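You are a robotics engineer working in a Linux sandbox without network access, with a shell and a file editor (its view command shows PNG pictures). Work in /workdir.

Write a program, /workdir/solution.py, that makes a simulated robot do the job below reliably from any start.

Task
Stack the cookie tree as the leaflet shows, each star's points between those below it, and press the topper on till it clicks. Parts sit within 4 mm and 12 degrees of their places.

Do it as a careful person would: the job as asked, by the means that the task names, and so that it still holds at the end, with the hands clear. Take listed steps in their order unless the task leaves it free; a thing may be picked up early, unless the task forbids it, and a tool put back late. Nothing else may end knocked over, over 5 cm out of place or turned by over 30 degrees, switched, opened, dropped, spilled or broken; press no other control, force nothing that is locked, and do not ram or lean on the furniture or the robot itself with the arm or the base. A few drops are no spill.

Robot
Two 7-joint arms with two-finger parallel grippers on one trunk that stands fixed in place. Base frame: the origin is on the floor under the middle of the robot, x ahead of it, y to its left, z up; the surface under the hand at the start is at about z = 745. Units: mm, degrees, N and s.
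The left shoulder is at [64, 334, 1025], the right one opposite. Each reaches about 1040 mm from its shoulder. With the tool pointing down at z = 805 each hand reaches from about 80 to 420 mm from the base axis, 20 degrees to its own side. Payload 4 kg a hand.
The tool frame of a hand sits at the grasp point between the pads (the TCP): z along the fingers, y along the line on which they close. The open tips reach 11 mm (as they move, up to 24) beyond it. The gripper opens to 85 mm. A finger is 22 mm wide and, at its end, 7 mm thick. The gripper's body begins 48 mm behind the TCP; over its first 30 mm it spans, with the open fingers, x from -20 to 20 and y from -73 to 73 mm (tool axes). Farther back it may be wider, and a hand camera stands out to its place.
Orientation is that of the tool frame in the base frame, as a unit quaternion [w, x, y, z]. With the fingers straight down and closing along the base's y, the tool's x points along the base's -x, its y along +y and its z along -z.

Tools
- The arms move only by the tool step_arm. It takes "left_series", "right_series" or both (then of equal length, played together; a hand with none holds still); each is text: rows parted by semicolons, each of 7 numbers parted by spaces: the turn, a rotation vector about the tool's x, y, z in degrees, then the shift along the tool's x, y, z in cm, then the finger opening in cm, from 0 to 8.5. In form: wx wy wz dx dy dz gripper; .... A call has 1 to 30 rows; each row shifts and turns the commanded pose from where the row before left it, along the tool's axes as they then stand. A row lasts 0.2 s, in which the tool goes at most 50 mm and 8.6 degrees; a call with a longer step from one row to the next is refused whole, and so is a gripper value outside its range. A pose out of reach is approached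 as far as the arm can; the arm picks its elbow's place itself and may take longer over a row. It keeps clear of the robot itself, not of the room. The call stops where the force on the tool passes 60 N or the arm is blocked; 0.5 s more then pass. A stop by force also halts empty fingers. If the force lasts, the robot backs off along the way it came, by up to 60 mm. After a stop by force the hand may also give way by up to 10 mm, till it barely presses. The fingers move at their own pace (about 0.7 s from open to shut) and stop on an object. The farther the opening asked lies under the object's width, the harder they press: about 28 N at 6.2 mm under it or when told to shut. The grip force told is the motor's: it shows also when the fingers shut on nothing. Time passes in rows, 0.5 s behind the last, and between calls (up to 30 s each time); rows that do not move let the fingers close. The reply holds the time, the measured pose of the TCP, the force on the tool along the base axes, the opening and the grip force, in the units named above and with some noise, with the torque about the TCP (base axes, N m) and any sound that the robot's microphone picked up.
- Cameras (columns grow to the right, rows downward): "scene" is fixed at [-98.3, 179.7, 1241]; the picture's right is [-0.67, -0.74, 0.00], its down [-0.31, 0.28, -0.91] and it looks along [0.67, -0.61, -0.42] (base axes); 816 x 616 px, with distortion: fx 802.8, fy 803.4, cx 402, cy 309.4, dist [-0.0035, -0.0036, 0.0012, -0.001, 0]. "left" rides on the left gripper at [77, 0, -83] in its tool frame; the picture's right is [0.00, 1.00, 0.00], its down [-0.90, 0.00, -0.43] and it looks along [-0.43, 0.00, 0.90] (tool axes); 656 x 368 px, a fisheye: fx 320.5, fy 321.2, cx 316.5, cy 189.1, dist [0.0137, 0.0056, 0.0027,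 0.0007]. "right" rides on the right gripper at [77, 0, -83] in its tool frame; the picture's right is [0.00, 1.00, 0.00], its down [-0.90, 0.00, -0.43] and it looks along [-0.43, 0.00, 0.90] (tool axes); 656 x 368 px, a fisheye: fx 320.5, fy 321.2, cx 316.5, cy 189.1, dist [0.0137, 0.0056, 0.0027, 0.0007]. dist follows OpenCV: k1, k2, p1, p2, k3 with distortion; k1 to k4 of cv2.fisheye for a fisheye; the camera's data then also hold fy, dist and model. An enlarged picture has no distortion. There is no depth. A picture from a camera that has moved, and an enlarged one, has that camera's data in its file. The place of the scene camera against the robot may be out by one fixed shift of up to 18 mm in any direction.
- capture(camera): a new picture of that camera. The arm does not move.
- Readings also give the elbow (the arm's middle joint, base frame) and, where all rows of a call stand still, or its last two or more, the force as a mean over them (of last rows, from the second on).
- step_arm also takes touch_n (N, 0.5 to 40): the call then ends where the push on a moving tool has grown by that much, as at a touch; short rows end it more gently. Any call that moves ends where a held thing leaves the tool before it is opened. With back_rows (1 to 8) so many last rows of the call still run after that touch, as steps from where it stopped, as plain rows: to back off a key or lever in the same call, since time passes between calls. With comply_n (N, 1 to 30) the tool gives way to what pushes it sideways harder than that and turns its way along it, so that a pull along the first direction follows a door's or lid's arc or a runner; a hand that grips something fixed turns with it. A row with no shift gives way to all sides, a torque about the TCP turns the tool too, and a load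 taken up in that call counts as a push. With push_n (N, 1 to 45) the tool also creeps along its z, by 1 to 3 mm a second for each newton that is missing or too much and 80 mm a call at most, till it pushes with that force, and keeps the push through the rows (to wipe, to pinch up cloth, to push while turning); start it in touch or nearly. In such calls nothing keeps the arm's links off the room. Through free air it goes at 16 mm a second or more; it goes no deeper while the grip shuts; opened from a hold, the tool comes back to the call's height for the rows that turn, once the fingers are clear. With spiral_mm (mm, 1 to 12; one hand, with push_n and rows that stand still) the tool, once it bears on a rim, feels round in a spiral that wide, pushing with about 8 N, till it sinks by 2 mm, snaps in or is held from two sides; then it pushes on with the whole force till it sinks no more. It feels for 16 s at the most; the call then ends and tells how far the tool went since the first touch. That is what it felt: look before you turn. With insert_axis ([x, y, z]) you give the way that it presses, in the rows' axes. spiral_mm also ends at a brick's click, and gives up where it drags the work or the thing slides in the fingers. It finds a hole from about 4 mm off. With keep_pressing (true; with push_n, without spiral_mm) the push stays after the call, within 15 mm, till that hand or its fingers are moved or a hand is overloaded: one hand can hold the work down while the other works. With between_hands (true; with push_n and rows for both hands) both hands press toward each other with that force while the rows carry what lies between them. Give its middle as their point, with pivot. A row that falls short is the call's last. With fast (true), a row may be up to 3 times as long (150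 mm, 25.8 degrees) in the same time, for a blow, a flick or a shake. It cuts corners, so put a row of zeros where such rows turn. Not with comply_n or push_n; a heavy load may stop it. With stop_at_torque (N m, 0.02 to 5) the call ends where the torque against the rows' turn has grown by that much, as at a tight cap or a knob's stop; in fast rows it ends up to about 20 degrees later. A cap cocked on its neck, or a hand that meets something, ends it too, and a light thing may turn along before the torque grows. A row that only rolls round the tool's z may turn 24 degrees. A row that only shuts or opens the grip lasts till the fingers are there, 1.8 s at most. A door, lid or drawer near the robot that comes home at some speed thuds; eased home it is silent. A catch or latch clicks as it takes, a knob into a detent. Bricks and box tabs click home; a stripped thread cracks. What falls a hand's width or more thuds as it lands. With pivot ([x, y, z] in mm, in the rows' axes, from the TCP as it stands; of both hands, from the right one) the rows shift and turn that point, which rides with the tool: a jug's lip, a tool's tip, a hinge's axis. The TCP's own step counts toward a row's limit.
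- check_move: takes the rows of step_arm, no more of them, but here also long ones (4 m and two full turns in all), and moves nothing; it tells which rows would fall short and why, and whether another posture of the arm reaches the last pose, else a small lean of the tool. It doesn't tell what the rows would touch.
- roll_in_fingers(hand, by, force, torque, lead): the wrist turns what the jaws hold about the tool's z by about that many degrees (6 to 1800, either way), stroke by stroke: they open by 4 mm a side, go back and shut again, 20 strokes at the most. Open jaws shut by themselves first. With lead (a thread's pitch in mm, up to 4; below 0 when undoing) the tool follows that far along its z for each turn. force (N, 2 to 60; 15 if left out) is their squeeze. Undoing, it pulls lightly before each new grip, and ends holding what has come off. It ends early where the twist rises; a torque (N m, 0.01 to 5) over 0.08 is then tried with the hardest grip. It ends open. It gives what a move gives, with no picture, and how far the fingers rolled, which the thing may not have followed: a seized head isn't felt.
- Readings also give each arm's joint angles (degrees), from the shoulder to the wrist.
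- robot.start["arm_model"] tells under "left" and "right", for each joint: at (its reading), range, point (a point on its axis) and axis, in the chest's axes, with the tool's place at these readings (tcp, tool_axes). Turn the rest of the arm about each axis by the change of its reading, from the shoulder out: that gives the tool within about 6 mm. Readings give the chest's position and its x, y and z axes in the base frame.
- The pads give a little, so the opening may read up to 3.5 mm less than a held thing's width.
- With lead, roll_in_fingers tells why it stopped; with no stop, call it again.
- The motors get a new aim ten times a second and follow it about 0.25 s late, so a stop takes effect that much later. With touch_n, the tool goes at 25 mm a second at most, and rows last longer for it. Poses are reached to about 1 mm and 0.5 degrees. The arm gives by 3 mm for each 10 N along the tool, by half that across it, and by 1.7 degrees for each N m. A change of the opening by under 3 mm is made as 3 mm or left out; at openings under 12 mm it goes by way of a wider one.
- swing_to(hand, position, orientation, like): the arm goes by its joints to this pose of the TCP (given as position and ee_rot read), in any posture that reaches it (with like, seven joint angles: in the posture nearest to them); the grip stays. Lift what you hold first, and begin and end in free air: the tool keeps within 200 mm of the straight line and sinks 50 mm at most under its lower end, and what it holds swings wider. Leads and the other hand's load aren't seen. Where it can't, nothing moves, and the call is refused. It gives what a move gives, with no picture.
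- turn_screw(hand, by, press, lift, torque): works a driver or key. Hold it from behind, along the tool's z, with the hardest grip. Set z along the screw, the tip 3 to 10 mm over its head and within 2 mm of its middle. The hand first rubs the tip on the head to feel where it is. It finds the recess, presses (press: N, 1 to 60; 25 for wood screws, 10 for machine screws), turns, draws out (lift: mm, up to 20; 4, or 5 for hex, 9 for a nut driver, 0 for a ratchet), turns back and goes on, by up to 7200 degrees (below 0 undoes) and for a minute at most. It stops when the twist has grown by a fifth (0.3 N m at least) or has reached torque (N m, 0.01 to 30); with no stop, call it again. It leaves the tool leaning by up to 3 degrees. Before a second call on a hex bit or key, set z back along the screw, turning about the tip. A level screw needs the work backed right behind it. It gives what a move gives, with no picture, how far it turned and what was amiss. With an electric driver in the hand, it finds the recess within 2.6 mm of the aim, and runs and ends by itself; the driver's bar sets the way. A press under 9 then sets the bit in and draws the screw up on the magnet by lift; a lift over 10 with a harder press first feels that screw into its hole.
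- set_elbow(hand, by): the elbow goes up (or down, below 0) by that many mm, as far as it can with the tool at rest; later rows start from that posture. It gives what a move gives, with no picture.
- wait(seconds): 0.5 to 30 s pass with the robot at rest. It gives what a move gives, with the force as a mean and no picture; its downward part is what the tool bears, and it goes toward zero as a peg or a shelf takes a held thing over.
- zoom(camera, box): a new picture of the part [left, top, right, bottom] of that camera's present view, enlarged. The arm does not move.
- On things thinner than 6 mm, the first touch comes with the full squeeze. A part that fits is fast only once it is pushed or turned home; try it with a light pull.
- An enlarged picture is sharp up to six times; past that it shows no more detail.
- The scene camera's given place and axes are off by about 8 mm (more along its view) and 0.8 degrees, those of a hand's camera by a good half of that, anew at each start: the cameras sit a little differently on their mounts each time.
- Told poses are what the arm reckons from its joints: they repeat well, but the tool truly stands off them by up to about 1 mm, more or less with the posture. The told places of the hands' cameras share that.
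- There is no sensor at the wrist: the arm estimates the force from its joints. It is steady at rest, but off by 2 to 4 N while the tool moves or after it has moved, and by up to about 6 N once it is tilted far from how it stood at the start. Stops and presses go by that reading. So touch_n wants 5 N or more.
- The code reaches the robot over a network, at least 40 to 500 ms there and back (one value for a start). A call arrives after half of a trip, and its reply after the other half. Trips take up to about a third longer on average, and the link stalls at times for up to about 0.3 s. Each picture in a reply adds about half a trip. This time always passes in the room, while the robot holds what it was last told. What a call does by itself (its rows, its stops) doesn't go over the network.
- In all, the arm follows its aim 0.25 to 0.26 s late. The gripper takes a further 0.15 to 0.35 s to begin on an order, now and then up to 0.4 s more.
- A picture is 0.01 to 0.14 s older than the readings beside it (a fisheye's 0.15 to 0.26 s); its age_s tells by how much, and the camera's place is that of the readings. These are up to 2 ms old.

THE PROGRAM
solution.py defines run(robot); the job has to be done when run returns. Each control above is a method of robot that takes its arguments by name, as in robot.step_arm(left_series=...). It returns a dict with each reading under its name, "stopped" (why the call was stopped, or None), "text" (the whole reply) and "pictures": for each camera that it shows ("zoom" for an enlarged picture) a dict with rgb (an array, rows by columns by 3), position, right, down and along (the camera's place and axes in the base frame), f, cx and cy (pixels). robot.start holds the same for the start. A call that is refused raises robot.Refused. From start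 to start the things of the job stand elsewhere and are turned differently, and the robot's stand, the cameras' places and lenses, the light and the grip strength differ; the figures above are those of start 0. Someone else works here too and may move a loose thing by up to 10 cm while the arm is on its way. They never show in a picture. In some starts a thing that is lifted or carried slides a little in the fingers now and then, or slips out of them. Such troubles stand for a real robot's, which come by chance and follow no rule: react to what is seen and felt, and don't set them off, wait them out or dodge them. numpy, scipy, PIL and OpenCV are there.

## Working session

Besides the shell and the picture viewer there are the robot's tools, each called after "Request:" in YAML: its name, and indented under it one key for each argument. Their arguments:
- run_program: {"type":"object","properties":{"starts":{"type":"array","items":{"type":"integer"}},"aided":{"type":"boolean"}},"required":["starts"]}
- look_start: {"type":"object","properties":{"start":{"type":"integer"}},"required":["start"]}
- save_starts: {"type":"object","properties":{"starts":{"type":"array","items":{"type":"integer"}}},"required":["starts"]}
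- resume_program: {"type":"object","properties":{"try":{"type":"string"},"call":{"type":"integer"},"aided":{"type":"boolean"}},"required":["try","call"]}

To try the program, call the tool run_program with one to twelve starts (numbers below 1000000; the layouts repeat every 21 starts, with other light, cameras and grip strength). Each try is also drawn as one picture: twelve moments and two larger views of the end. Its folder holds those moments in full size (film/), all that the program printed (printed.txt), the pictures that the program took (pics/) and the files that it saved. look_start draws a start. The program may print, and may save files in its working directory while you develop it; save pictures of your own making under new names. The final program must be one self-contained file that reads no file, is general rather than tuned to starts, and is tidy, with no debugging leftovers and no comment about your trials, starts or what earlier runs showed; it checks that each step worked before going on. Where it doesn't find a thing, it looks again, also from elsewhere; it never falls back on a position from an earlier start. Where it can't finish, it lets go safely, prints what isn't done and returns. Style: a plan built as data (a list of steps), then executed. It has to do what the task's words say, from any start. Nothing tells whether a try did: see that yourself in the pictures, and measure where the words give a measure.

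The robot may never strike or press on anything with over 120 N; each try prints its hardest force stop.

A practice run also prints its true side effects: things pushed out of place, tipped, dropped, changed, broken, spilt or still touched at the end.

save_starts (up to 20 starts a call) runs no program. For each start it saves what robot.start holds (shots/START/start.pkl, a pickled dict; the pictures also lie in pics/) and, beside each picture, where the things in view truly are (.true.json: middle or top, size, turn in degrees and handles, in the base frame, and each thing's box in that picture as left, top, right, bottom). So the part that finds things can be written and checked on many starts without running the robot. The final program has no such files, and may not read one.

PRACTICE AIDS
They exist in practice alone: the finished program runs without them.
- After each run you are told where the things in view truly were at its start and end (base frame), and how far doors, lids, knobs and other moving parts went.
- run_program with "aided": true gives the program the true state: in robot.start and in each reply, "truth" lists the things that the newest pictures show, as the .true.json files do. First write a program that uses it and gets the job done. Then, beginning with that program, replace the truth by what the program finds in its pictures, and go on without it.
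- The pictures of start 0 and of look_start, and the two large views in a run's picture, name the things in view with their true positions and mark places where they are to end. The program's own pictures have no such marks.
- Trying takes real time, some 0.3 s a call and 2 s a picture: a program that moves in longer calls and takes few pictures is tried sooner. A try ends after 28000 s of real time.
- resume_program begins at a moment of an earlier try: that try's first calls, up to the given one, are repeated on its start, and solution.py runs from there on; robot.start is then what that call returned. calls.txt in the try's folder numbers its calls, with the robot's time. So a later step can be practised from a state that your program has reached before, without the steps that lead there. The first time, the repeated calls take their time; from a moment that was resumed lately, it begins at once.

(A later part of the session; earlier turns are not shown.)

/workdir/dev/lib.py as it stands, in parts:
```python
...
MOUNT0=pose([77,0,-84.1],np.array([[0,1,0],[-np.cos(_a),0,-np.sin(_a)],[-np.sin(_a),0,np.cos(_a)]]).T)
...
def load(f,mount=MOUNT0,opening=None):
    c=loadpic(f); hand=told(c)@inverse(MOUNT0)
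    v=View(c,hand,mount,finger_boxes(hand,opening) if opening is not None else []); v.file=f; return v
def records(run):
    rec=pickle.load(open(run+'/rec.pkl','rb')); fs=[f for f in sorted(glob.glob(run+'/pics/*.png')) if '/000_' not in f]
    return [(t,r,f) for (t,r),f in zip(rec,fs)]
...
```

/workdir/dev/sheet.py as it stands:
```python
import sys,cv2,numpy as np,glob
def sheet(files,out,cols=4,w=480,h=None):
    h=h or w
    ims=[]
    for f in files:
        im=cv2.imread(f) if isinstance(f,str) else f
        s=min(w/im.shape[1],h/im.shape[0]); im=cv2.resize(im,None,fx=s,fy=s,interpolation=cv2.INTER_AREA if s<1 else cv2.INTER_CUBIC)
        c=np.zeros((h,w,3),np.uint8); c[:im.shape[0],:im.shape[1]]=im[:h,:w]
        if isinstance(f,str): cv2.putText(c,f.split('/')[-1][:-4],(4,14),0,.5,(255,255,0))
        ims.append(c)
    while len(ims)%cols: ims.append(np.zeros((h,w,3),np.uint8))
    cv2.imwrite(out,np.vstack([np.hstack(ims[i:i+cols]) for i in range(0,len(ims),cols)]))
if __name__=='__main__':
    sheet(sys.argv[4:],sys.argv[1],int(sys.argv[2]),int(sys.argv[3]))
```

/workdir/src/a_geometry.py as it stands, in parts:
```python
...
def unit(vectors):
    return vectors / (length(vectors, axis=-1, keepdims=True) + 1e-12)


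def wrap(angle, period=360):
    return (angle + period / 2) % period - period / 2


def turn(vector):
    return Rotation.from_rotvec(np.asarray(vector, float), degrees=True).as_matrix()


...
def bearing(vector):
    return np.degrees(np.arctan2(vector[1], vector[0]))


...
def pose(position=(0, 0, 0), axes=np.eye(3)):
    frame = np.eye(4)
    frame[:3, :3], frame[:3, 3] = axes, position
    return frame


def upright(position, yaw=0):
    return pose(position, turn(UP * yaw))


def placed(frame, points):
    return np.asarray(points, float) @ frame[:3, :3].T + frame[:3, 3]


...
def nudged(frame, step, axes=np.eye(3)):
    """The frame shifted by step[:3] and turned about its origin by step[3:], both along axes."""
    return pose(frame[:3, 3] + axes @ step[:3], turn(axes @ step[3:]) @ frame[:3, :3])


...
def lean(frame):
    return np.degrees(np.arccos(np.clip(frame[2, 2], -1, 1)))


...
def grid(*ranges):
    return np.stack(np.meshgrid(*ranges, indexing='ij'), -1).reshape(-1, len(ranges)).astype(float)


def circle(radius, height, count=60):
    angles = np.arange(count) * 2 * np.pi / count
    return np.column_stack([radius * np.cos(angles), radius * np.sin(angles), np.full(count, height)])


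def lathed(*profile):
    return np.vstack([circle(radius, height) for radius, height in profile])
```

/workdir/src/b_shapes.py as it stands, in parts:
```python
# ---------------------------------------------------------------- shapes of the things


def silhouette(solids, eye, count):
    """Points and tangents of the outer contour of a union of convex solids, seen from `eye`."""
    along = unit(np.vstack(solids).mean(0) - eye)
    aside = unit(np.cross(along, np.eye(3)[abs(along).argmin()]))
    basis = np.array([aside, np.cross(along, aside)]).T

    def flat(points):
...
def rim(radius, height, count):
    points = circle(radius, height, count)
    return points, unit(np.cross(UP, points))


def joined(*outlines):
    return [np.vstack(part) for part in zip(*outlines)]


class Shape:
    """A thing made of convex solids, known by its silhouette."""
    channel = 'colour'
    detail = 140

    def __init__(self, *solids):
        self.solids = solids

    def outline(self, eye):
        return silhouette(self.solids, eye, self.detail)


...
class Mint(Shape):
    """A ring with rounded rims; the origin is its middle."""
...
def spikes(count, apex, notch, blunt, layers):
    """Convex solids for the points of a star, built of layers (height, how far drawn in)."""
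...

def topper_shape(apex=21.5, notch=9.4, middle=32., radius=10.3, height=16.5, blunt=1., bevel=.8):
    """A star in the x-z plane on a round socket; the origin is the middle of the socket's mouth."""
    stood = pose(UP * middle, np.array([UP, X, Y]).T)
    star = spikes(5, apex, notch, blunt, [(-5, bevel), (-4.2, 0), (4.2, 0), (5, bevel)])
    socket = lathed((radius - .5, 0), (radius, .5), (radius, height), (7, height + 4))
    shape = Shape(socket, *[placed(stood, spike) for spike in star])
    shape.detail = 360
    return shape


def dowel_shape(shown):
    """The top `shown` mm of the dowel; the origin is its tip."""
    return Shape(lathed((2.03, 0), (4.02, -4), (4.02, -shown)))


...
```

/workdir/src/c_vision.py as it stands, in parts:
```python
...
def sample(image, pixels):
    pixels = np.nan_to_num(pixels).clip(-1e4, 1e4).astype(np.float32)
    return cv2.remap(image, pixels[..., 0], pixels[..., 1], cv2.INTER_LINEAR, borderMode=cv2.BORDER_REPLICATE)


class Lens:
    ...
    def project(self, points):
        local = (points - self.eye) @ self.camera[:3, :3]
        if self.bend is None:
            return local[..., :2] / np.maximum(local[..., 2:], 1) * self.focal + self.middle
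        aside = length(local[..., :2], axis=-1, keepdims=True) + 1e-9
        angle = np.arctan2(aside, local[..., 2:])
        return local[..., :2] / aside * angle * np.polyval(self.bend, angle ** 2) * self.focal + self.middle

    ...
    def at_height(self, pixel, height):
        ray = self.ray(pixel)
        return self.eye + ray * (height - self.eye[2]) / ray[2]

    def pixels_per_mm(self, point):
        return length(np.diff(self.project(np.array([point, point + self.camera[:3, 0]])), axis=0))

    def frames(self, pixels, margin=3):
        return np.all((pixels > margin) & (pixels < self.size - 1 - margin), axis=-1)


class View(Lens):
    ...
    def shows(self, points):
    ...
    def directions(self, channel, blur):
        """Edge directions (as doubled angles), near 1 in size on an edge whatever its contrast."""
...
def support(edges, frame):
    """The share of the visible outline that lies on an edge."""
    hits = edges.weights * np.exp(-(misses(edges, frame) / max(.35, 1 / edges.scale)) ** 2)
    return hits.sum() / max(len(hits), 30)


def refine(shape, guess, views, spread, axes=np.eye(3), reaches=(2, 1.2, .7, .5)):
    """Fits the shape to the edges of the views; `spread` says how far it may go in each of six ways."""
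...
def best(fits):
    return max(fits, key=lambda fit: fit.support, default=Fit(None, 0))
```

View /workdir/pics/a.png

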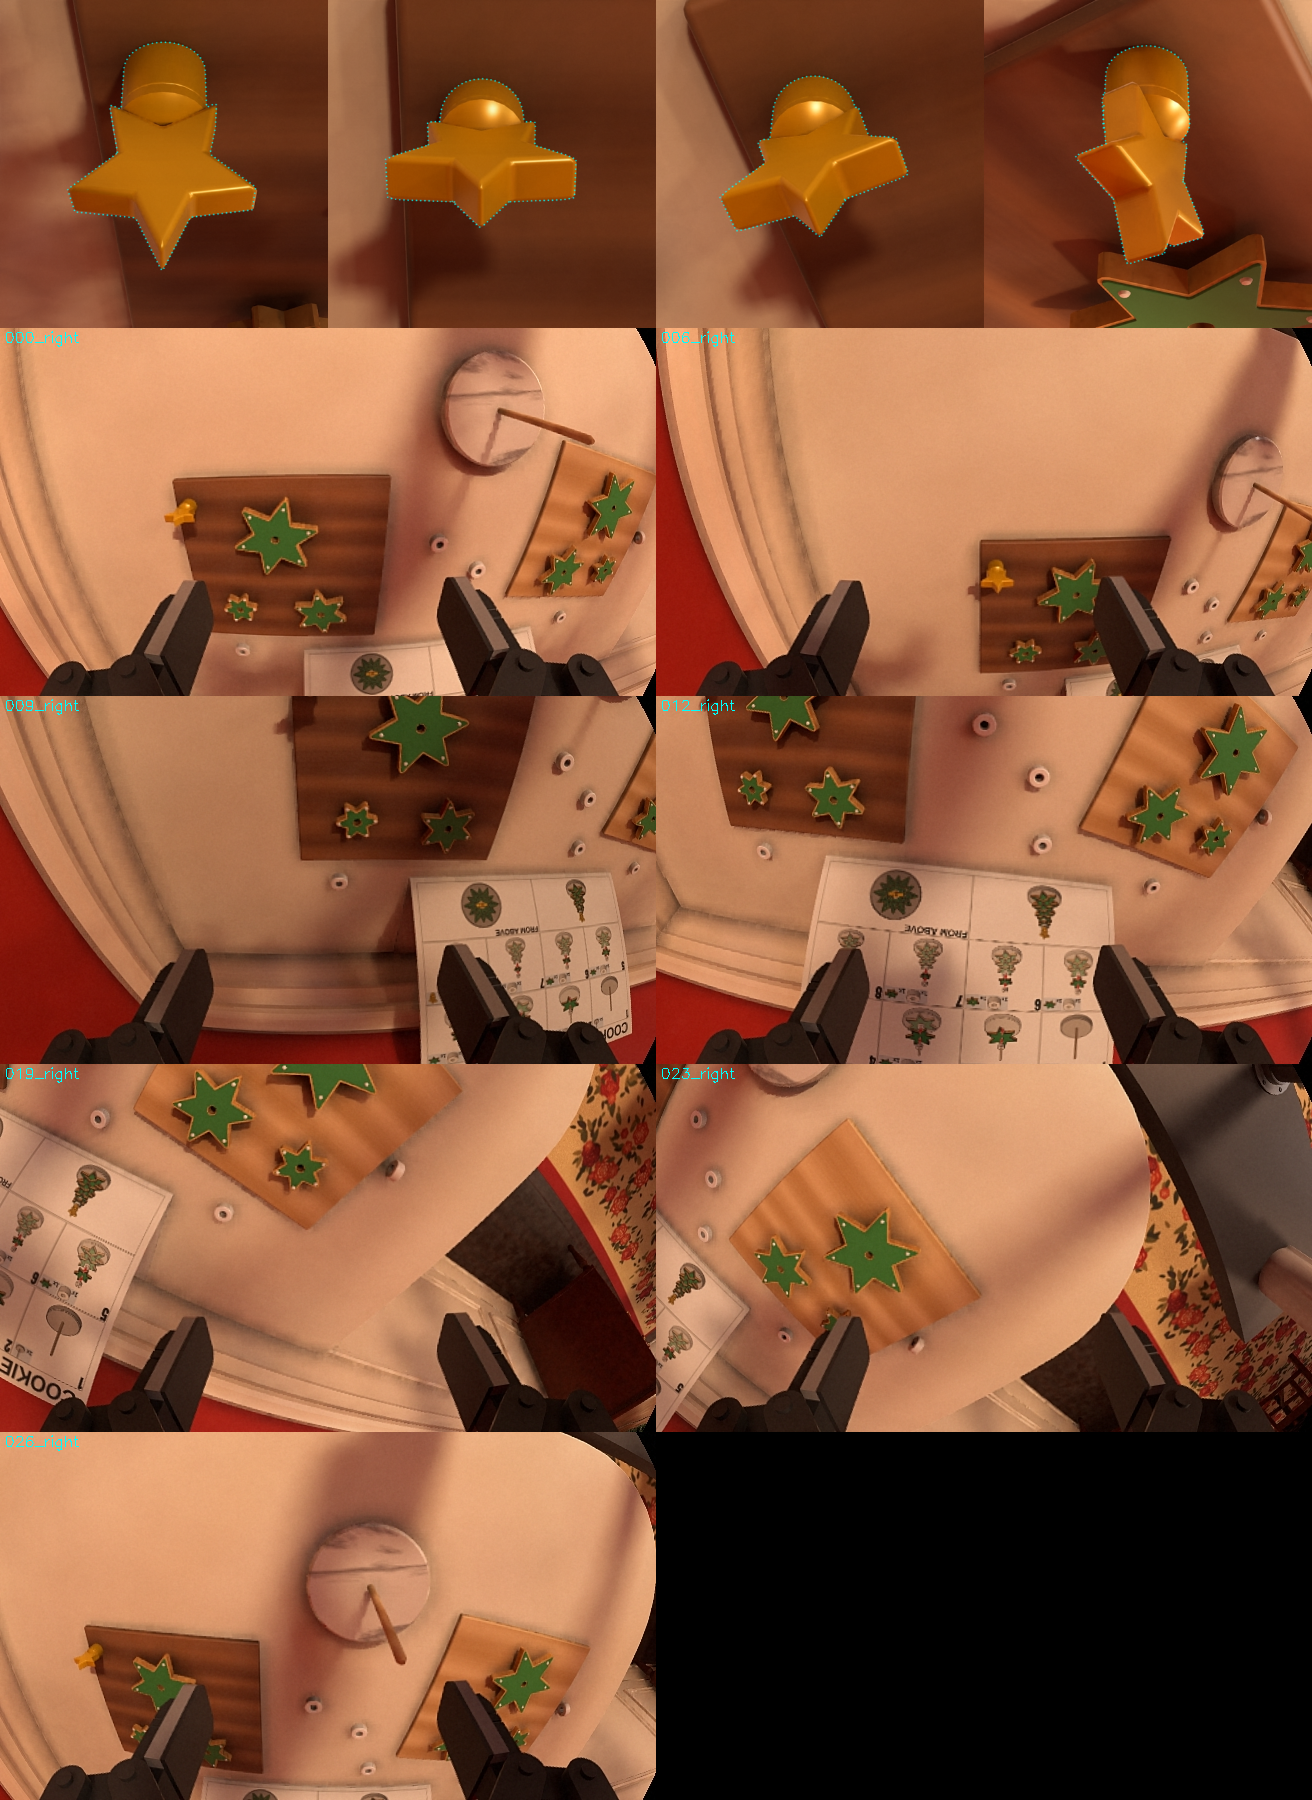

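```bash
cd /workdir && python3 - <<'E'
s=open('src/b_shapes.py').read()
a=s.index("def topper_shape"); b=s.index("def dowel_shape")
s=s[:a]+'''def topper_shape():
    """A star in the x-z plane on a round socket; the origin is the middle of the socket's mouth."""
    stood = pose(UP * 31.25, np.array([UP, X, Y]).T)
    star = spikes(5, 21, 10.15, .57, [(-5, 1.4), (-4.2, 0), (4.2, 0), (5, 1.4)])
    socket = lathed((9.6, 0), (10.1, .5), (10.1, 16), (7, 20))
    return Shape(socket, *[placed(stood, spike) for spike in star], detail=360)


'''+s[b:]
s=s.replace('''    channel = 'colour'
    detail = 140

    def __init__(self, *solids):
        self.solids = solids
''','''    channel = 'colour'

    def __init__(self, *solids, detail=140):
        self.solids, self.detail = solids, detail
''')
s=s.replace("# ---------------------------------------------------------------- shapes of the things\n\n","""# ---------------------------------------------------------------- shapes of the things

TABLE = 745.
BOARD_HALF = np.array([135., 130., 5.])
STAND_RADIUS, STAND_HEIGHT, DOWEL_LENGTH = 70., 22., 152.
LEAFLET_HALF = np.array([2., 210., 148.5])
LEAFLET_LEAN = 28.

""")
s+='''class Lines:
    """A thing known by edges that show from any side."""
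    channel = 'colour'

    def __init__(self, *outlines):
        self.points, self.tangents = joined(*outlines)

    def outline(self, eye):
        return self.points, self.tangents


def line(start, end, count):
    return np.linspace(start, end, count), np.tile(unit(np.subtract(end, start)), (count, 1))


CORNERS = grid([-1, 1], [-1, 1], [-1, 1])
MINT, TOPPER = Mint(), topper_shape()
BOARD = Shape(CORNERS * BOARD_HALF)
STAND = Lines(rim(STAND_RADIUS - 1, -DOWEL_LENGTH, 40), line(UP * -140, UP * -5, 10))
WHOLE_DOWEL = dowel_shape(DOWEL_LENGTH)
LEAFLET = Lines(line((0, -205, 0), (0, 205, 0), 24), *[line((0, y, 5), (0, y, 200), 12) for y in (-210, 210)])


'''
open('src/b_shapes.py','w').write(s)
E
cat > src/d_detect.py <<'E'
# ---------------------------------------------------------------- finding things in wide pictures

WORK_AREA = np.array([[290., -1080.], [1000., 120.]])


def in_work_area(points):
    return np.all((points[..., :2] > WORK_AREA[0]) & (points[..., :2] < WORK_AREA[1]), axis=-1)


def scan(shape, axes, spots, views):
    """Tries the shape in each of the axes at each spot, and gives the pose that most edges agree with."""
    fits = []
    for attitude in axes:
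        points, tangents = spots[:, None] + shape.points @ attitude.T, shape.tangents @ attitude.T
        votes, seen = 0, 0
        for view in views:
            pixels, normals = view.outline(points, tangents)
            field, inside = sample(view.directions('colour', 2), pixels), view.frames(pixels)
            votes += ((field[..., 0] * (normals ** 2).real + field[..., 1] * (normals ** 2).imag) * inside).sum(1)
            seen += inside.sum(1)
        scores = votes / (seen + len(tangents))
        fits.append(Fit(pose(spots[scores.argmax()], attitude), scores.max()))
    return best(fits)


def nearest_views(views, point, count=3):
    def worth(view):
        return view.shows(point + circle(70, 0, 12)).mean() * unit(view.eye - point)[2]
    return [view for view in sorted(views, key=worth)[-count:] if worth(view) > .15] or views


def find_stand(views):
    """The pose of the dowel's tip."""
    spots = grid(np.arange(340, 850, 6), np.arange(-950, 50, 6), [TABLE + STAND_HEIGHT + DOWEL_LENGTH])
    rough = scan(STAND, [np.eye(3)], spots, views).frame
    views = nearest_views(views, rough[:3, 3] - UP * 100)
    rough = refine(STAND, rough, views, [9, 9, .1, .01, .01, .01], reaches=(6, 4, 3)).frame
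    return refine(WHOLE_DOWEL, rough, views, [3, 3, 1, .01, .01, .01], reaches=(3, 2, 1))


def find_leaflet(views):
    """The pose of the middle of the leaflet's lower edge."""
    axes = [turn(UP * yaw) @ turn(Y * LEAFLET_LEAN) for yaw in range(-9, 10, 3)]
    rough = scan(LEAFLET, axes, grid(np.arange(680, 920, 6), np.arange(-760, -140, 8), [TABLE + 2]), views).frame
    views = nearest_views(views, rough[:3, 3])
    return refine(LEAFLET, rough, views, [9, 9, 1, .1, 2, 3], reaches=(10, 6, 4, 2))


def find_boards(views):
    """The poses of the two boards: the largest patches that are browner than the table."""
    cell, top = 4, TABLE + 2 * BOARD_HALF[2]
    xs, ys = (np.arange(low, high, cell) for low, high in WORK_AREA.T)
    points = grid(xs, ys, [top]).reshape(len(xs), len(ys), 3)
    weights = np.array([view.shows(points) * unit(view.eye - points)[..., 2] ** 10 + 1e-9 for view in views])
    colours = np.array([sample(view.colour, view.project(points)) for view in views])
    brown = (np.log((colours[..., 1] + 5) / (colours[..., 2] + 5)) * weights).sum(0) / weights.sum(0)
    wood = np.clip((brown - np.percentile(brown, 40) - .1) / .15, 0, 1).astype(np.float32)
    offsets = grid(*[np.arange(-55, 56) * cell] * 2, [0])
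    boards = []
    for _ in range(2):
        fits = []
        for yaw in range(0, 90, 3):
            out = abs(offsets @ turn(UP * yaw)).max(1).reshape(111, 111) - BOARD_HALF[:2].mean()
            scores = cv2.filter2D(wood, -1, (out < 0) - 1. * ((out > 0) & (out < 20)), borderType=cv2.BORDER_CONSTANT)
            spot = points[np.unravel_index(scores.argmax(), scores.shape)]
            fits.append(Fit(upright(spot - UP * BOARD_HALF[2], yaw), scores.max()))
        rough = best(fits).frame
        near = nearest_views(views, rough[:3, 3], 4)
        boards.append(best(refine(BOARD, rough @ upright((0, 0, 0), yaw), near, [9, 9, .3, .01, .01, 4],
                                  reaches=(7, 5, 3, 2)) for yaw in (0, 90)))
        wood[abs(placed(inverse(rough), points)).max(2) < BOARD_HALF[0] + 5] = 0
    return boards


def blobs(view, mask, height, smallest):
    """Place on the given height and area in square mm of each patch of the mask."""
    count, _, stats, middles = cv2.connectedComponentsWithStats(mask.astype(np.uint8))
    for index in range(1, count):
        if stats[index, cv2.CC_STAT_AREA] < 30 or view.ray(middles[index])[2] > -.1:
            continue
        point, right, down = (view.at_height(middles[index] + step, height) for step in ([0, 0], [1, 0], [0, 1]))
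        area = stats[index, cv2.CC_STAT_AREA] * length(np.cross(right - point, down - point))
        if area > smallest and in_work_area(point):
            yield point, area


def ring_spots(view, height):
    """Places, the likeliest first, where the picture shows something round of a mint's size."""
    field = view.directions('colour', .7)
    offsets = grid(*[np.arange(-32, 33)] * 2)[:, ::-1] @ [1, 1j]
    spots = []
    for radius in 6 * 1.15 ** np.arange(12):
        ring = np.exp(-((abs(offsets) - radius) / (.13 * radius)) ** 2)
        kernel = (ring / ring.sum() * np.exp(2j * np.angle(offsets))).reshape(65, 65)
        scores = cv2.filter2D(field[..., 0], -1, kernel.real) + cv2.filter2D(field[..., 1], -1, kernel.imag)
        peaks = (scores == cv2.dilate(scores, np.ones((9, 9)))) & (scores > .13)
        for pixel in np.argwhere(peaks)[:, ::-1]:
            point = view.at_height(pixel, height)
            if view.ray(pixel)[2] < -.1 and in_work_area(point) and unit(view.eye - point)[2] > .5 \
                    and abs(np.log(view.pixels_per_mm(point) * Mint.RADIUS / radius)) < .14:
                spots.append((scores[pixel[1], pixel[0]], point))
    kept = []
    for score, point in sorted(spots, key=lambda spot: -spot[0]):
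        if all(length(point - other) > 16 for _, other in kept) and view.shows(point[None])[0]:
            kept.append((score, point))
    return kept


E
cat > dev/t6.py <<'E'
exec(open('/workdir/dev/lib.py').read())
cal=pickle.load(open('dev/cal.pkl','rb'))
def survey_data():
    for run in sorted(glob.glob('runs/011_*')):
        rec=records(run); x=cal[run]; M=nudged(MOUNT0,x[:6]-np.array([0,0,x[8],0,0,0]))
        T={(t['name'],tuple(t['centre'])):t for tag,r,f in rec if tag=='survey' for t in r['truth']}
        yield run,[load(f,M,85) for t,r,f in rec if t=='survey'],list(T.values()),rec,M
if __name__=='__main__':
  for run,views,T,rec,M in survey_data():
    get=lambda n:[t for t in T if n in t['name']]
    t0=time.time(); s=find_stand(views); t1=time.time(); l=find_leaflet(views); t2=time.time(); bs=find_boards(views); t3=time.time()
    lt=get('leaflet')[0]
    print(run[9:],'stand',s.support.round(2),s.frame[:3,3]-get('marble')[0]['centre'],'leaf',l.support.round(2),l.frame[:3,3]-lt['centre'],lean(l.frame).round(1),(bearing(l.frame[:3,1])+180-lt['yaw']%360).round(1),np.diff([t0,t1,t2,t3]).round(1))
    for b in bs:
        t=min(get('board'),key=lambda t:length(t['centre']-b.frame[:3,3])); print('    board',b.support.round(2),b.frame[:3,3]-t['centre'],wrap(bearing(b.frame[:3,0])-t['yaw'],180).round(1),end='')
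    print()
    mints=np.array([t['centre'] for t in get('ring')]); sc=[[] for m in mints]; false=[]
    for v in views:
        for s_,p in ring_spots(v,753):
            d=length(mints[:,:2]-p[:2],axis=1)
            if d.min()<16: sc[d.argmin()].append(int(s_*100))
            else: false.append((int(s_*100),*p[:2].astype(int).tolist()))
    print('    mints',[sorted(s)[::-1][:3] for s in sc],'false',len(false),sorted(false)[::-1][:4],round(time.time()-t3,1))
E
time python3 dev/t6.py
```

```text
start12 stand 0.52 [-0.96  0.57 87.17] leaf 0.49 [ -98.83    3.36 -131.35] 30.0 -0.0 [0.9 0.9 0.4]
    board 0.48 [-5.34  2.43 -3.01] -0.0    board 0.45 [-5.12 -0.92 -3.04] -0.2
    mints [[70, 63, 57], [66, 39], [77, 64], [79, 68], [63, 58, 42], [67, 58, 54]] false 994 [(73, 618, -172), (60, 834, -519), (55, 696, -147), (55, 672, -134)] 3.9
start15 stand 0.47 [ 0.48 -2.49 86.84] leaf 0.57 [ -94.22    0.43 -130.85] 28.6 -0.4 [1.1 1.2 0.5]
    board 0.52 [ 0.23  0.08 -3.12] 0.2    board 0.5 [ 0.27 -0.52 -2.94] -0.5
    mints [[81], [57, 52], [88, 82, 77], [59, 54, 40], [72, 59, 58], [55, 54, 32]] false 978 [(64, 625, -159), (62, 848, -465), (57, 526, -842), (54, 703, -137)] 4.3
start18 stand 0.53 [-0.77  0.36 87.  ] leaf 0.58 [ -92.73   -2.01 -130.72] 27.1 -0.5 [1.2 1.2 0.5]
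    board 0.61 [-0.29 -1.57 -2.89] -0.5    board 0.49 [ 1.82 -0.45 -2.88] -0.4
    mints [[81, 55, 46], [85, 73, 31], [85, 75, 32], [67, 61, 60], [75, 73, 61], [83, 74]] false 935 [(69, 674, -165), (57, 764, -314), (54, 573, -390), (53, 610, -232)] 4.3
start19 stand 0.58 [ 1.32 -1.14 86.72] leaf 0.48 [ -94.88   -2.46 -131.32] 29.8 0.5 [1.1 1.1 0.5]
    board 0.52 [-0.55 -3.2  -3.13] 0.3    board 0.51 [-0.77 -2.58 -3.15] -0.1
    mints [[85, 81], [89, 76, 15], [76, 55], [83, 71], [84, 69], [69, 63]] false 1098 [(64, 597, -176), (62, 742, -824), (59, 678, -318), (56, 836, -528)] 4.4
start2 stand 0.46 [ 0.33  1.31 87.24] leaf 0.7 [ -87.69    3.56 -130.98] 27.7 -0.1 [1.1 1.2 0.5]
    board 0.42 [ 4.94 -1.4  -2.96] 0.5    board 0.42 [ 4.73  2.35 -2.99] -0.4
    mints [[77, 74], [71, 37], [48, 32], [63, 52, 26], [69, 61, 45], [87, 18]] false 923 [(71, 625, -165), (69, 669, -802), (61, 660, -820), (53, 711, -133)] 3.6
start26 stand 0.58 [-0.24 -0.62 87.67] leaf 0.74 [ -93.     -1.88 -130.69] 27.6 0.4 [0.9 0.9 0.4]
    board 0.73 [ 1.59 -1.45 -2.93] -0.1    board 0.48 [ 2.53  0.21 -2.84] 0.5
    mints [[81, 70], [80, 43, 28], [47, 41], [93, 82], [69, 42], [80, 72, 31]] false 1026 [(64, 557, -121), (60, 664, -149), (58, 832, -530), (57, 591, -383)] 4.1
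start3 stand 0.63 [-0.76 -0.29 87.11] leaf 0.67 [ -94.89   -1.32 -130.68] 27.9 0.5 [0.9 1.  0.5]
    board 0.61 [-0.66 -0.45 -3.1 ] -0.1    board 0.49 [ 0.22  1.01 -2.97] -0.2
    mints [[77, 59], [85, 77], [79, 71], [85, 81, 40], [80, 65, 57], [71, 69, 56]] false 1043 [(69, 621, -172), (62, 846, -492), (61, 698, -148), (56, 673, -133)] 4.1
start35 stand 0.59 [-0.36 -0.94 87.29] leaf 0.6 [ -94.12   -3.62 -130.55] 28.2 0.2 [0.9 1.  0.5]
    board 0.53 [ 0.6  -2.27 -3.19] 0.3    board 0.61 [ 2.21 -0.64 -3.17] 0.3
    mints [[82], [71, 40], [90, 90, 70], [92], [76, 72, 54], [84, 69]] false 986 [(64, 616, -203), (61, 615, -745), (59, 841, -685), (51, 585, -687)] 3.9
start38 stand 0.48 [ 1.37 -0.45 86.68] leaf 0.66 [ -94.7    -3.21 -130.67] 28.5 0.2 [0.8 1.  0.5]
    board 0.67 [ 0.97 -1.11 -3.06] -0.5    board 0.58 [ 1.12  0.26 -3.06] -0.2
    mints [[73, 68, 63], [48, 41, 27], [72, 56], [70, 68, 58], [76, 64, 58], [68, 60, 59]] false 926 [(58, 664, -110), (55, 577, -127), (53, 460, -382), (51, 652, -281)] 3.7
start7 stand 0.64 [-0.99 -0.41 87.54] leaf 0.5 [ -93.62   -1.95 -130.67] 27.3 -0.4 [0.9 1.  0.5]
    board 0.51 [ 2.31 -2.09 -2.87] 0.2    board 0.56 [ 1.   -1.09 -2.85] 0.0
    mints [[78, 65, 50], [78, 73], [67, 34, 25], [74, 62, 26], [81, 68, 58], [88, 81, 28]] false 860 [(61, 459, -924), (53, 368, 57), (48, 595, -571), (47, 676, -369)] 3.6
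real	1m5.846s
user	1m11.711s
sys	0m0.775s
```

```bash
cd /workdir && ls -la . src dev && cat src/a_geometry.py src/b_shapes.py
```

```text
.:
total 44
drwxr-xr-x  8 agent agent 4096 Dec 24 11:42 .
drwxr-xr-x 22 root  root  4096 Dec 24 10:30 ..
drwxr-xr-x  2 agent agent 4096 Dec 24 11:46 dev
drwxr-xr-x  2 agent agent 4096 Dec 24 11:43 pics
drwxr-xr-x 29 agent agent 4096 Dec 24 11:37 runs
drwxr-xr-x 42 agent agent 4096 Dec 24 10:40 shots
-rw-r--r--  1 agent agent  856 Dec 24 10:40 show.py
-rw-r--r--  1 agent agent 4180 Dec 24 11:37 solution.py
drwxr-xr-x  2 agent agent 4096 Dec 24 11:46 src
drwxr-xr-x  3 agent agent 4096 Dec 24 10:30 start0

dev:
total 100
drwxr-xr-x 2 agent agent 4096 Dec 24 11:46 .
drwxr-xr-x 8 agent agent 4096 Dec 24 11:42 ..
-rw-r--r-- 1 agent agent 3032 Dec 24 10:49 base.py
-rw-r--r-- 1 agent agent 1729 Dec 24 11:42 cal.pkl
-rw-r--r-- 1 agent agent 1068 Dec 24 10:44 e1.py
-rw-r--r-- 1 agent agent 1148 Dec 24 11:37 e10.py
-rw-r--r-- 1 agent agent 1054 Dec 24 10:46 e2.py
-rw-r--r-- 1 agent agent  992 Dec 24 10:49 e3.py
-rw-r--r-- 1 agent agent 2697 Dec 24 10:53 e4.py
-rw-r--r-- 1 agent agent  586 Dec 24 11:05 e5.py
-rw-r--r-- 1 agent agent 4444 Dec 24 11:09 e6.py
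-rw-r--r-- 1 agent agent 2286 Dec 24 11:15 e7.py
-rw-r--r-- 1 agent agent 3547 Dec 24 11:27 e8.py
-rw-r--r-- 1 agent agent 2555 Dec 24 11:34 e9.py
-rw-r--r-- 1 agent agent 1393 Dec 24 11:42 lib.py
-rw-r--r-- 1 agent agent 1924 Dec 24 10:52 meas.py
-rw-r--r-- 1 agent agent  745 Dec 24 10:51 sheet.py
-rw-r--r-- 1 agent agent 1603 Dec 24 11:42 t1.py
-rw-r--r-- 1 agent agent  776 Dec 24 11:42 t2.py
-rw-r--r-- 1 agent agent 2869 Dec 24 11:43 t3.py
-rw-r--r-- 1 agent agent 1540 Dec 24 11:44 t4.py
-rw-r--r-- 1 agent agent 2701 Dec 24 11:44 t5.py
-rw-r--r-- 1 agent agent 1786 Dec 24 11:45 t5b.py
-rw-r--r-- 1 agent agent 1632 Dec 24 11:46 t6.py

src:
total 40
drwxr-xr-x 2 agent agent 4096 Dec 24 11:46 .
drwxr-xr-x 8 agent agent 4096 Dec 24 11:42 ..
-rw-r--r-- 1 agent agent 2383 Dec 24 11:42 a_geometry.py
-rw-r--r-- 1 agent agent 7232 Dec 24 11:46 b_shapes.py
-rw-r--r-- 1 agent agent 9441 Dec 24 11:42 c_vision.py
-rw-r--r-- 1 agent agent 5659 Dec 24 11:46 d_detect.py
"""Stacks the cookie tree with the right arm, guided by that hand's camera.

Lengths are in mm, angles in degrees, forces in N. A pose is a 4 x 4 matrix in the base frame.
"""
from collections import namedtuple
from functools import cached_property

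import cv2
import numpy as np
from scipy.ndimage import gaussian_filter1d
from scipy.spatial.transform import Rotation

# ---------------------------------------------------------------- poses

X, Y, UP = np.eye(3)
inverse, length = np.linalg.inv, np.linalg.norm


def unit(vectors):
    return vectors / (length(vectors, axis=-1, keepdims=True) + 1e-12)


def wrap(angle, period=360):
    return (angle + period / 2) % period - period / 2


def turn(vector):
    return Rotation.from_rotvec(np.asarray(vector, float), degrees=True).as_matrix()


def turn_vector(axes):
    return Rotation.from_matrix(axes).as_rotvec(degrees=True)


def bearing(vector):
    return np.degrees(np.arctan2(vector[1], vector[0]))


def heading(angle):
    return turn(UP * angle)[:, 0]


def pose(position=(0, 0, 0), axes=np.eye(3)):
    frame = np.eye(4)
    frame[:3, :3], frame[:3, 3] = axes, position
    return frame


def upright(position, yaw=0):
    return pose(position, turn(UP * yaw))


def placed(frame, points):
    return np.asarray(points, float) @ frame[:3, :3].T + frame[:3, 3]


def shifted(frame, shift):
    return pose(frame[:3, 3] + shift, frame[:3, :3])


def nudged(frame, step, axes=np.eye(3)):
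    """The frame shifted by step[:3] and turned about its origin by step[3:], both along axes."""
    return pose(frame[:3, 3] + axes @ step[:3], turn(axes @ step[3:]) @ frame[:3, :3])


def apart(first, second):
    return length(first[:3, 3] - second[:3, 3])


def lean(frame):
    return np.degrees(np.arccos(np.clip(frame[2, 2], -1, 1)))


def pointing(azimuth, tilt):
    """Tool axes with the fingers tilted toward azimuth and the camera behind them."""
    return turn(UP * azimuth) @ turn(Y * (180 - tilt))


def grid(*ranges):
    return np.stack(np.meshgrid(*ranges, indexing='ij'), -1).reshape(-1, len(ranges)).astype(float)


def circle(radius, height, count=60):
    angles = np.arange(count) * 2 * np.pi / count
    return np.column_stack([radius * np.cos(angles), radius * np.sin(angles), np.full(count, height)])


def lathed(*profile):
    return np.vstack([circle(radius, height) for radius, height in profile])


# ---------------------------------------------------------------- shapes of the things

TABLE = 745.
BOARD_HALF = np.array([135., 130., 5.])
STAND_RADIUS, STAND_HEIGHT, DOWEL_LENGTH = 70., 22., 152.
LEAFLET_HALF = np.array([2., 210., 148.5])
LEAFLET_LEAN = 28.


def silhouette(solids, eye, count):
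    """Points and tangents of the outer contour of a union of convex solids, seen from `eye`."""
    along = unit(np.vstack(solids).mean(0) - eye)
    aside = unit(np.cross(along, np.eye(3)[abs(along).argmin()]))
    basis = np.array([aside, np.cross(along, aside)]).T

    def flat(points):
        return (points - eye) @ basis / ((points - eye) @ along)[:, None] * length(eye)

    hulls = [solid[cv2.convexHull(flat(solid).astype(np.float32), returnPoints=False)[:, 0]] for solid in solids]
    sides = [np.roll(flat(hull), -1, 0) - flat(hull) for hull in hulls]
    gap = sum(length(side, axis=1).sum() for side in sides) / count
    contours = []
    for index, (hull, side) in enumerate(zip(hulls, sides)):
        ends = np.append(0, np.cumsum(length(side, axis=1)))
        marks = np.interp(np.arange(gap / 2, ends[-1], gap), ends, np.arange(len(ends)))
        corner = marks.astype(int)
        edges = (np.roll(hull, -1, 0) - hull)[corner]
        points = hull[corner] + edges * (marks - corner)[:, None]
        outside = flat(points) + .4 * unit(side[corner])[:, ::-1] * [1, -1]
        free = np.ones(len(points), bool)
        for other in set(range(len(hulls))) - {index}:
            offsets = outside[:, None] - flat(hulls[other])
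            free &= (sides[other][:, 0] * offsets[..., 1] < sides[other][:, 1] * offsets[..., 0]).any(1)
        contours.append(np.hstack([points, unit(edges)])[free])
    return np.hsplit(np.vstack(contours), 2)


def rim(radius, height, count):
    points = circle(radius, height, count)
    return points, unit(np.cross(UP, points))


def joined(*outlines):
    return [np.vstack(part) for part in zip(*outlines)]


class Shape:
    """A thing made of convex solids, known by its silhouette."""
    channel = 'colour'

    def __init__(self, *solids, detail=140):
        self.solids, self.detail = solids, detail

    def outline(self, eye):
        return silhouette(self.solids, eye, self.detail)


class Icing:
    """The green top of a star cookie; the origin is the middle of the cookie's underside."""
    channel = 'green'
    TOP, FOOT, HOLE = 11.0, 10.7, 5.3

    def __init__(self, apex, notch):
        corners = circle(1, 0, 12) * np.tile([apex, notch], 6)[:, None]
        sides = np.roll(corners, -1, 0) - corners
        shares = np.linspace(.14, .86, 10)
        self.points = (corners[:, None] + sides[:, None] * shares[:, None]).reshape(-1, 3)
        self.tangents = np.repeat(unit(sides), len(shares), 0)

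    def outline(self, eye):
        hole, around = rim(self.HOLE, 0, 12)
        points, tangents = joined((self.points, self.tangents), (hole, -around))
        facing = (np.cross(tangents, UP) * (eye - points)).sum(1) > 0
        return points + np.where(facing, self.FOOT, self.TOP)[:, None] * UP, -tangents


class Mint(Shape):
    """A ring with rounded rims; the origin is its middle."""
    RADIUS, HEIGHT, ROUND, HOLE = 12.55, 12.0, 2.0, 4.9

    def __init__(self):
        quarter = np.radians([0, 30, 60, 90])
        radii = self.RADIUS - self.ROUND * (1 - np.cos(quarter))
        heights = self.HEIGHT / 2 - self.ROUND * (1 - np.sin(quarter))
        super().__init__(lathed(*zip(radii, heights), *zip(radii, -heights)))

    def outline(self, eye):
        """The silhouette and, of the face that is turned to the eye, the near lip of the hole."""
        side = np.sign(eye[2])
        steep = np.arctan2(abs(eye[2]) - self.HEIGHT / 2, length(eye[:2]))
        points, tangents = rim(self.HOLE + self.ROUND * (1 - np.sin(steep)),
                               side * (self.HEIGHT / 2 - self.ROUND * (1 - np.cos(steep))), 60)
        near = (points[:, :2] @ unit(eye[:2]) > (2 if steep < 1.2 else -9)) & (steep > .2)
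        return joined(super().outline(eye), (points[near], tangents[near]))


def spikes(count, apex, notch, blunt, layers):
    """Convex solids for the points of a star, built of layers (height, how far drawn in)."""
    foot = notch * heading(180 / count)[:2]
    half = np.array([foot, [apex, 0] + (foot - [apex, 0]) * blunt / (apex - foot[0])])
    kite = np.vstack([half, half * [1, -1]])
    inward = np.array([[1, .7], [1, .3], [1, -.7], [1, -.3]]) * [[.9, 1], [1.6, 1], [.9, 1], [1.6, 1]]
    spike = np.vstack([np.insert(np.vstack([kite - inward * inset, [0, 0]]), 2, height, 1) for height, inset in layers])
    return [placed(upright((0, 0, 0), 360 * k / count), spike) for k in range(count)]


def topper_shape():
    """A star in the x-z plane on a round socket; the origin is the middle of the socket's mouth."""
    stood = pose(UP * 31.25, np.array([UP, X, Y]).T)
    star = spikes(5, 21, 10.15, .57, [(-5, 1.4), (-4.2, 0), (4.2, 0), (5, 1.4)])
    socket = lathed((9.6, 0), (10.1, .5), (10.1, 16), (7, 20))
    return Shape(socket, *[placed(stood, spike) for spike in star], detail=360)


def dowel_shape(shown):
    """The top `shown` mm of the dowel; the origin is its tip."""
    return Shape(lathed((2.03, 0), (4.02, -4), (4.02, -shown)))


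def finger_reach(opening):
    """How far the finger tips stand out beyond the TCP."""
    return 24 - .935 * (57.15 - np.sqrt(57.15 ** 2 - (opening / 2 - 5.1) ** 2))


def finger_boxes(hand, opening):
    tip, inner = finger_reach(opening), opening / 2
    boxes = [((0, inner + 4, tip - 19), (11.3, 3.8, 19.3)), ((0, inner + 14, tip - 42), (14, 9, 28)),
             ((0, inner / 2 + 14, -58), (20, inner / 2 + 14, 12))]
    return [(hand @ pose(np.multiply(middle, (1, side, 1))), np.array(half))
            for middle, half in boxes for side in (-1, 1)]


class Pad(Shape):
    """The end of one wide open finger, in the tool frame."""
    OPENING = 85.5

    def __init__(self, side):
        self.tip = finger_reach(self.OPENING)
        quarter = circle(5, 0, 24)[:7, :2] + [6, self.tip - 5]
        half = np.vstack([quarter, [11, self.tip - 37.5]])
        face = np.vstack([half, half * [-1, 1]])
        super().__init__(np.vstack([np.insert(face, 1, side * (self.OPENING / 2 + y), 1) for y in (0, 7)]))

    def outline(self, eye):
        points, tangents = super().outline(eye)
        free = points[:, 2] > self.tip - np.where(points[:, 0] < 0, 26, 12)
        return points[free], tangents[free]


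class Lines:
    """A thing known by edges that show from any side."""
    channel = 'colour'

    def __init__(self, *outlines):
        self.points, self.tangents = joined(*outlines)

    def outline(self, eye):
        return self.points, self.tangents


def line(start, end, count):
    return np.linspace(start, end, count), np.tile(unit(np.subtract(end, start)), (count, 1))


CORNERS = grid([-1, 1], [-1, 1], [-1, 1])
MINT, TOPPER = Mint(), topper_shape()
BOARD = Shape(CORNERS * BOARD_HALF)
STAND = Lines(rim(STAND_RADIUS - 1, -DOWEL_LENGTH, 40), line(UP * -140, UP * -5, 10))
WHOLE_DOWEL = dowel_shape(DOWEL_LENGTH)
LEAFLET = Lines(line((0, -205, 0), (0, 205, 0), 24), *[line((0, y, 5), (0, y, 200), 12) for y in (-210, 210)])
```

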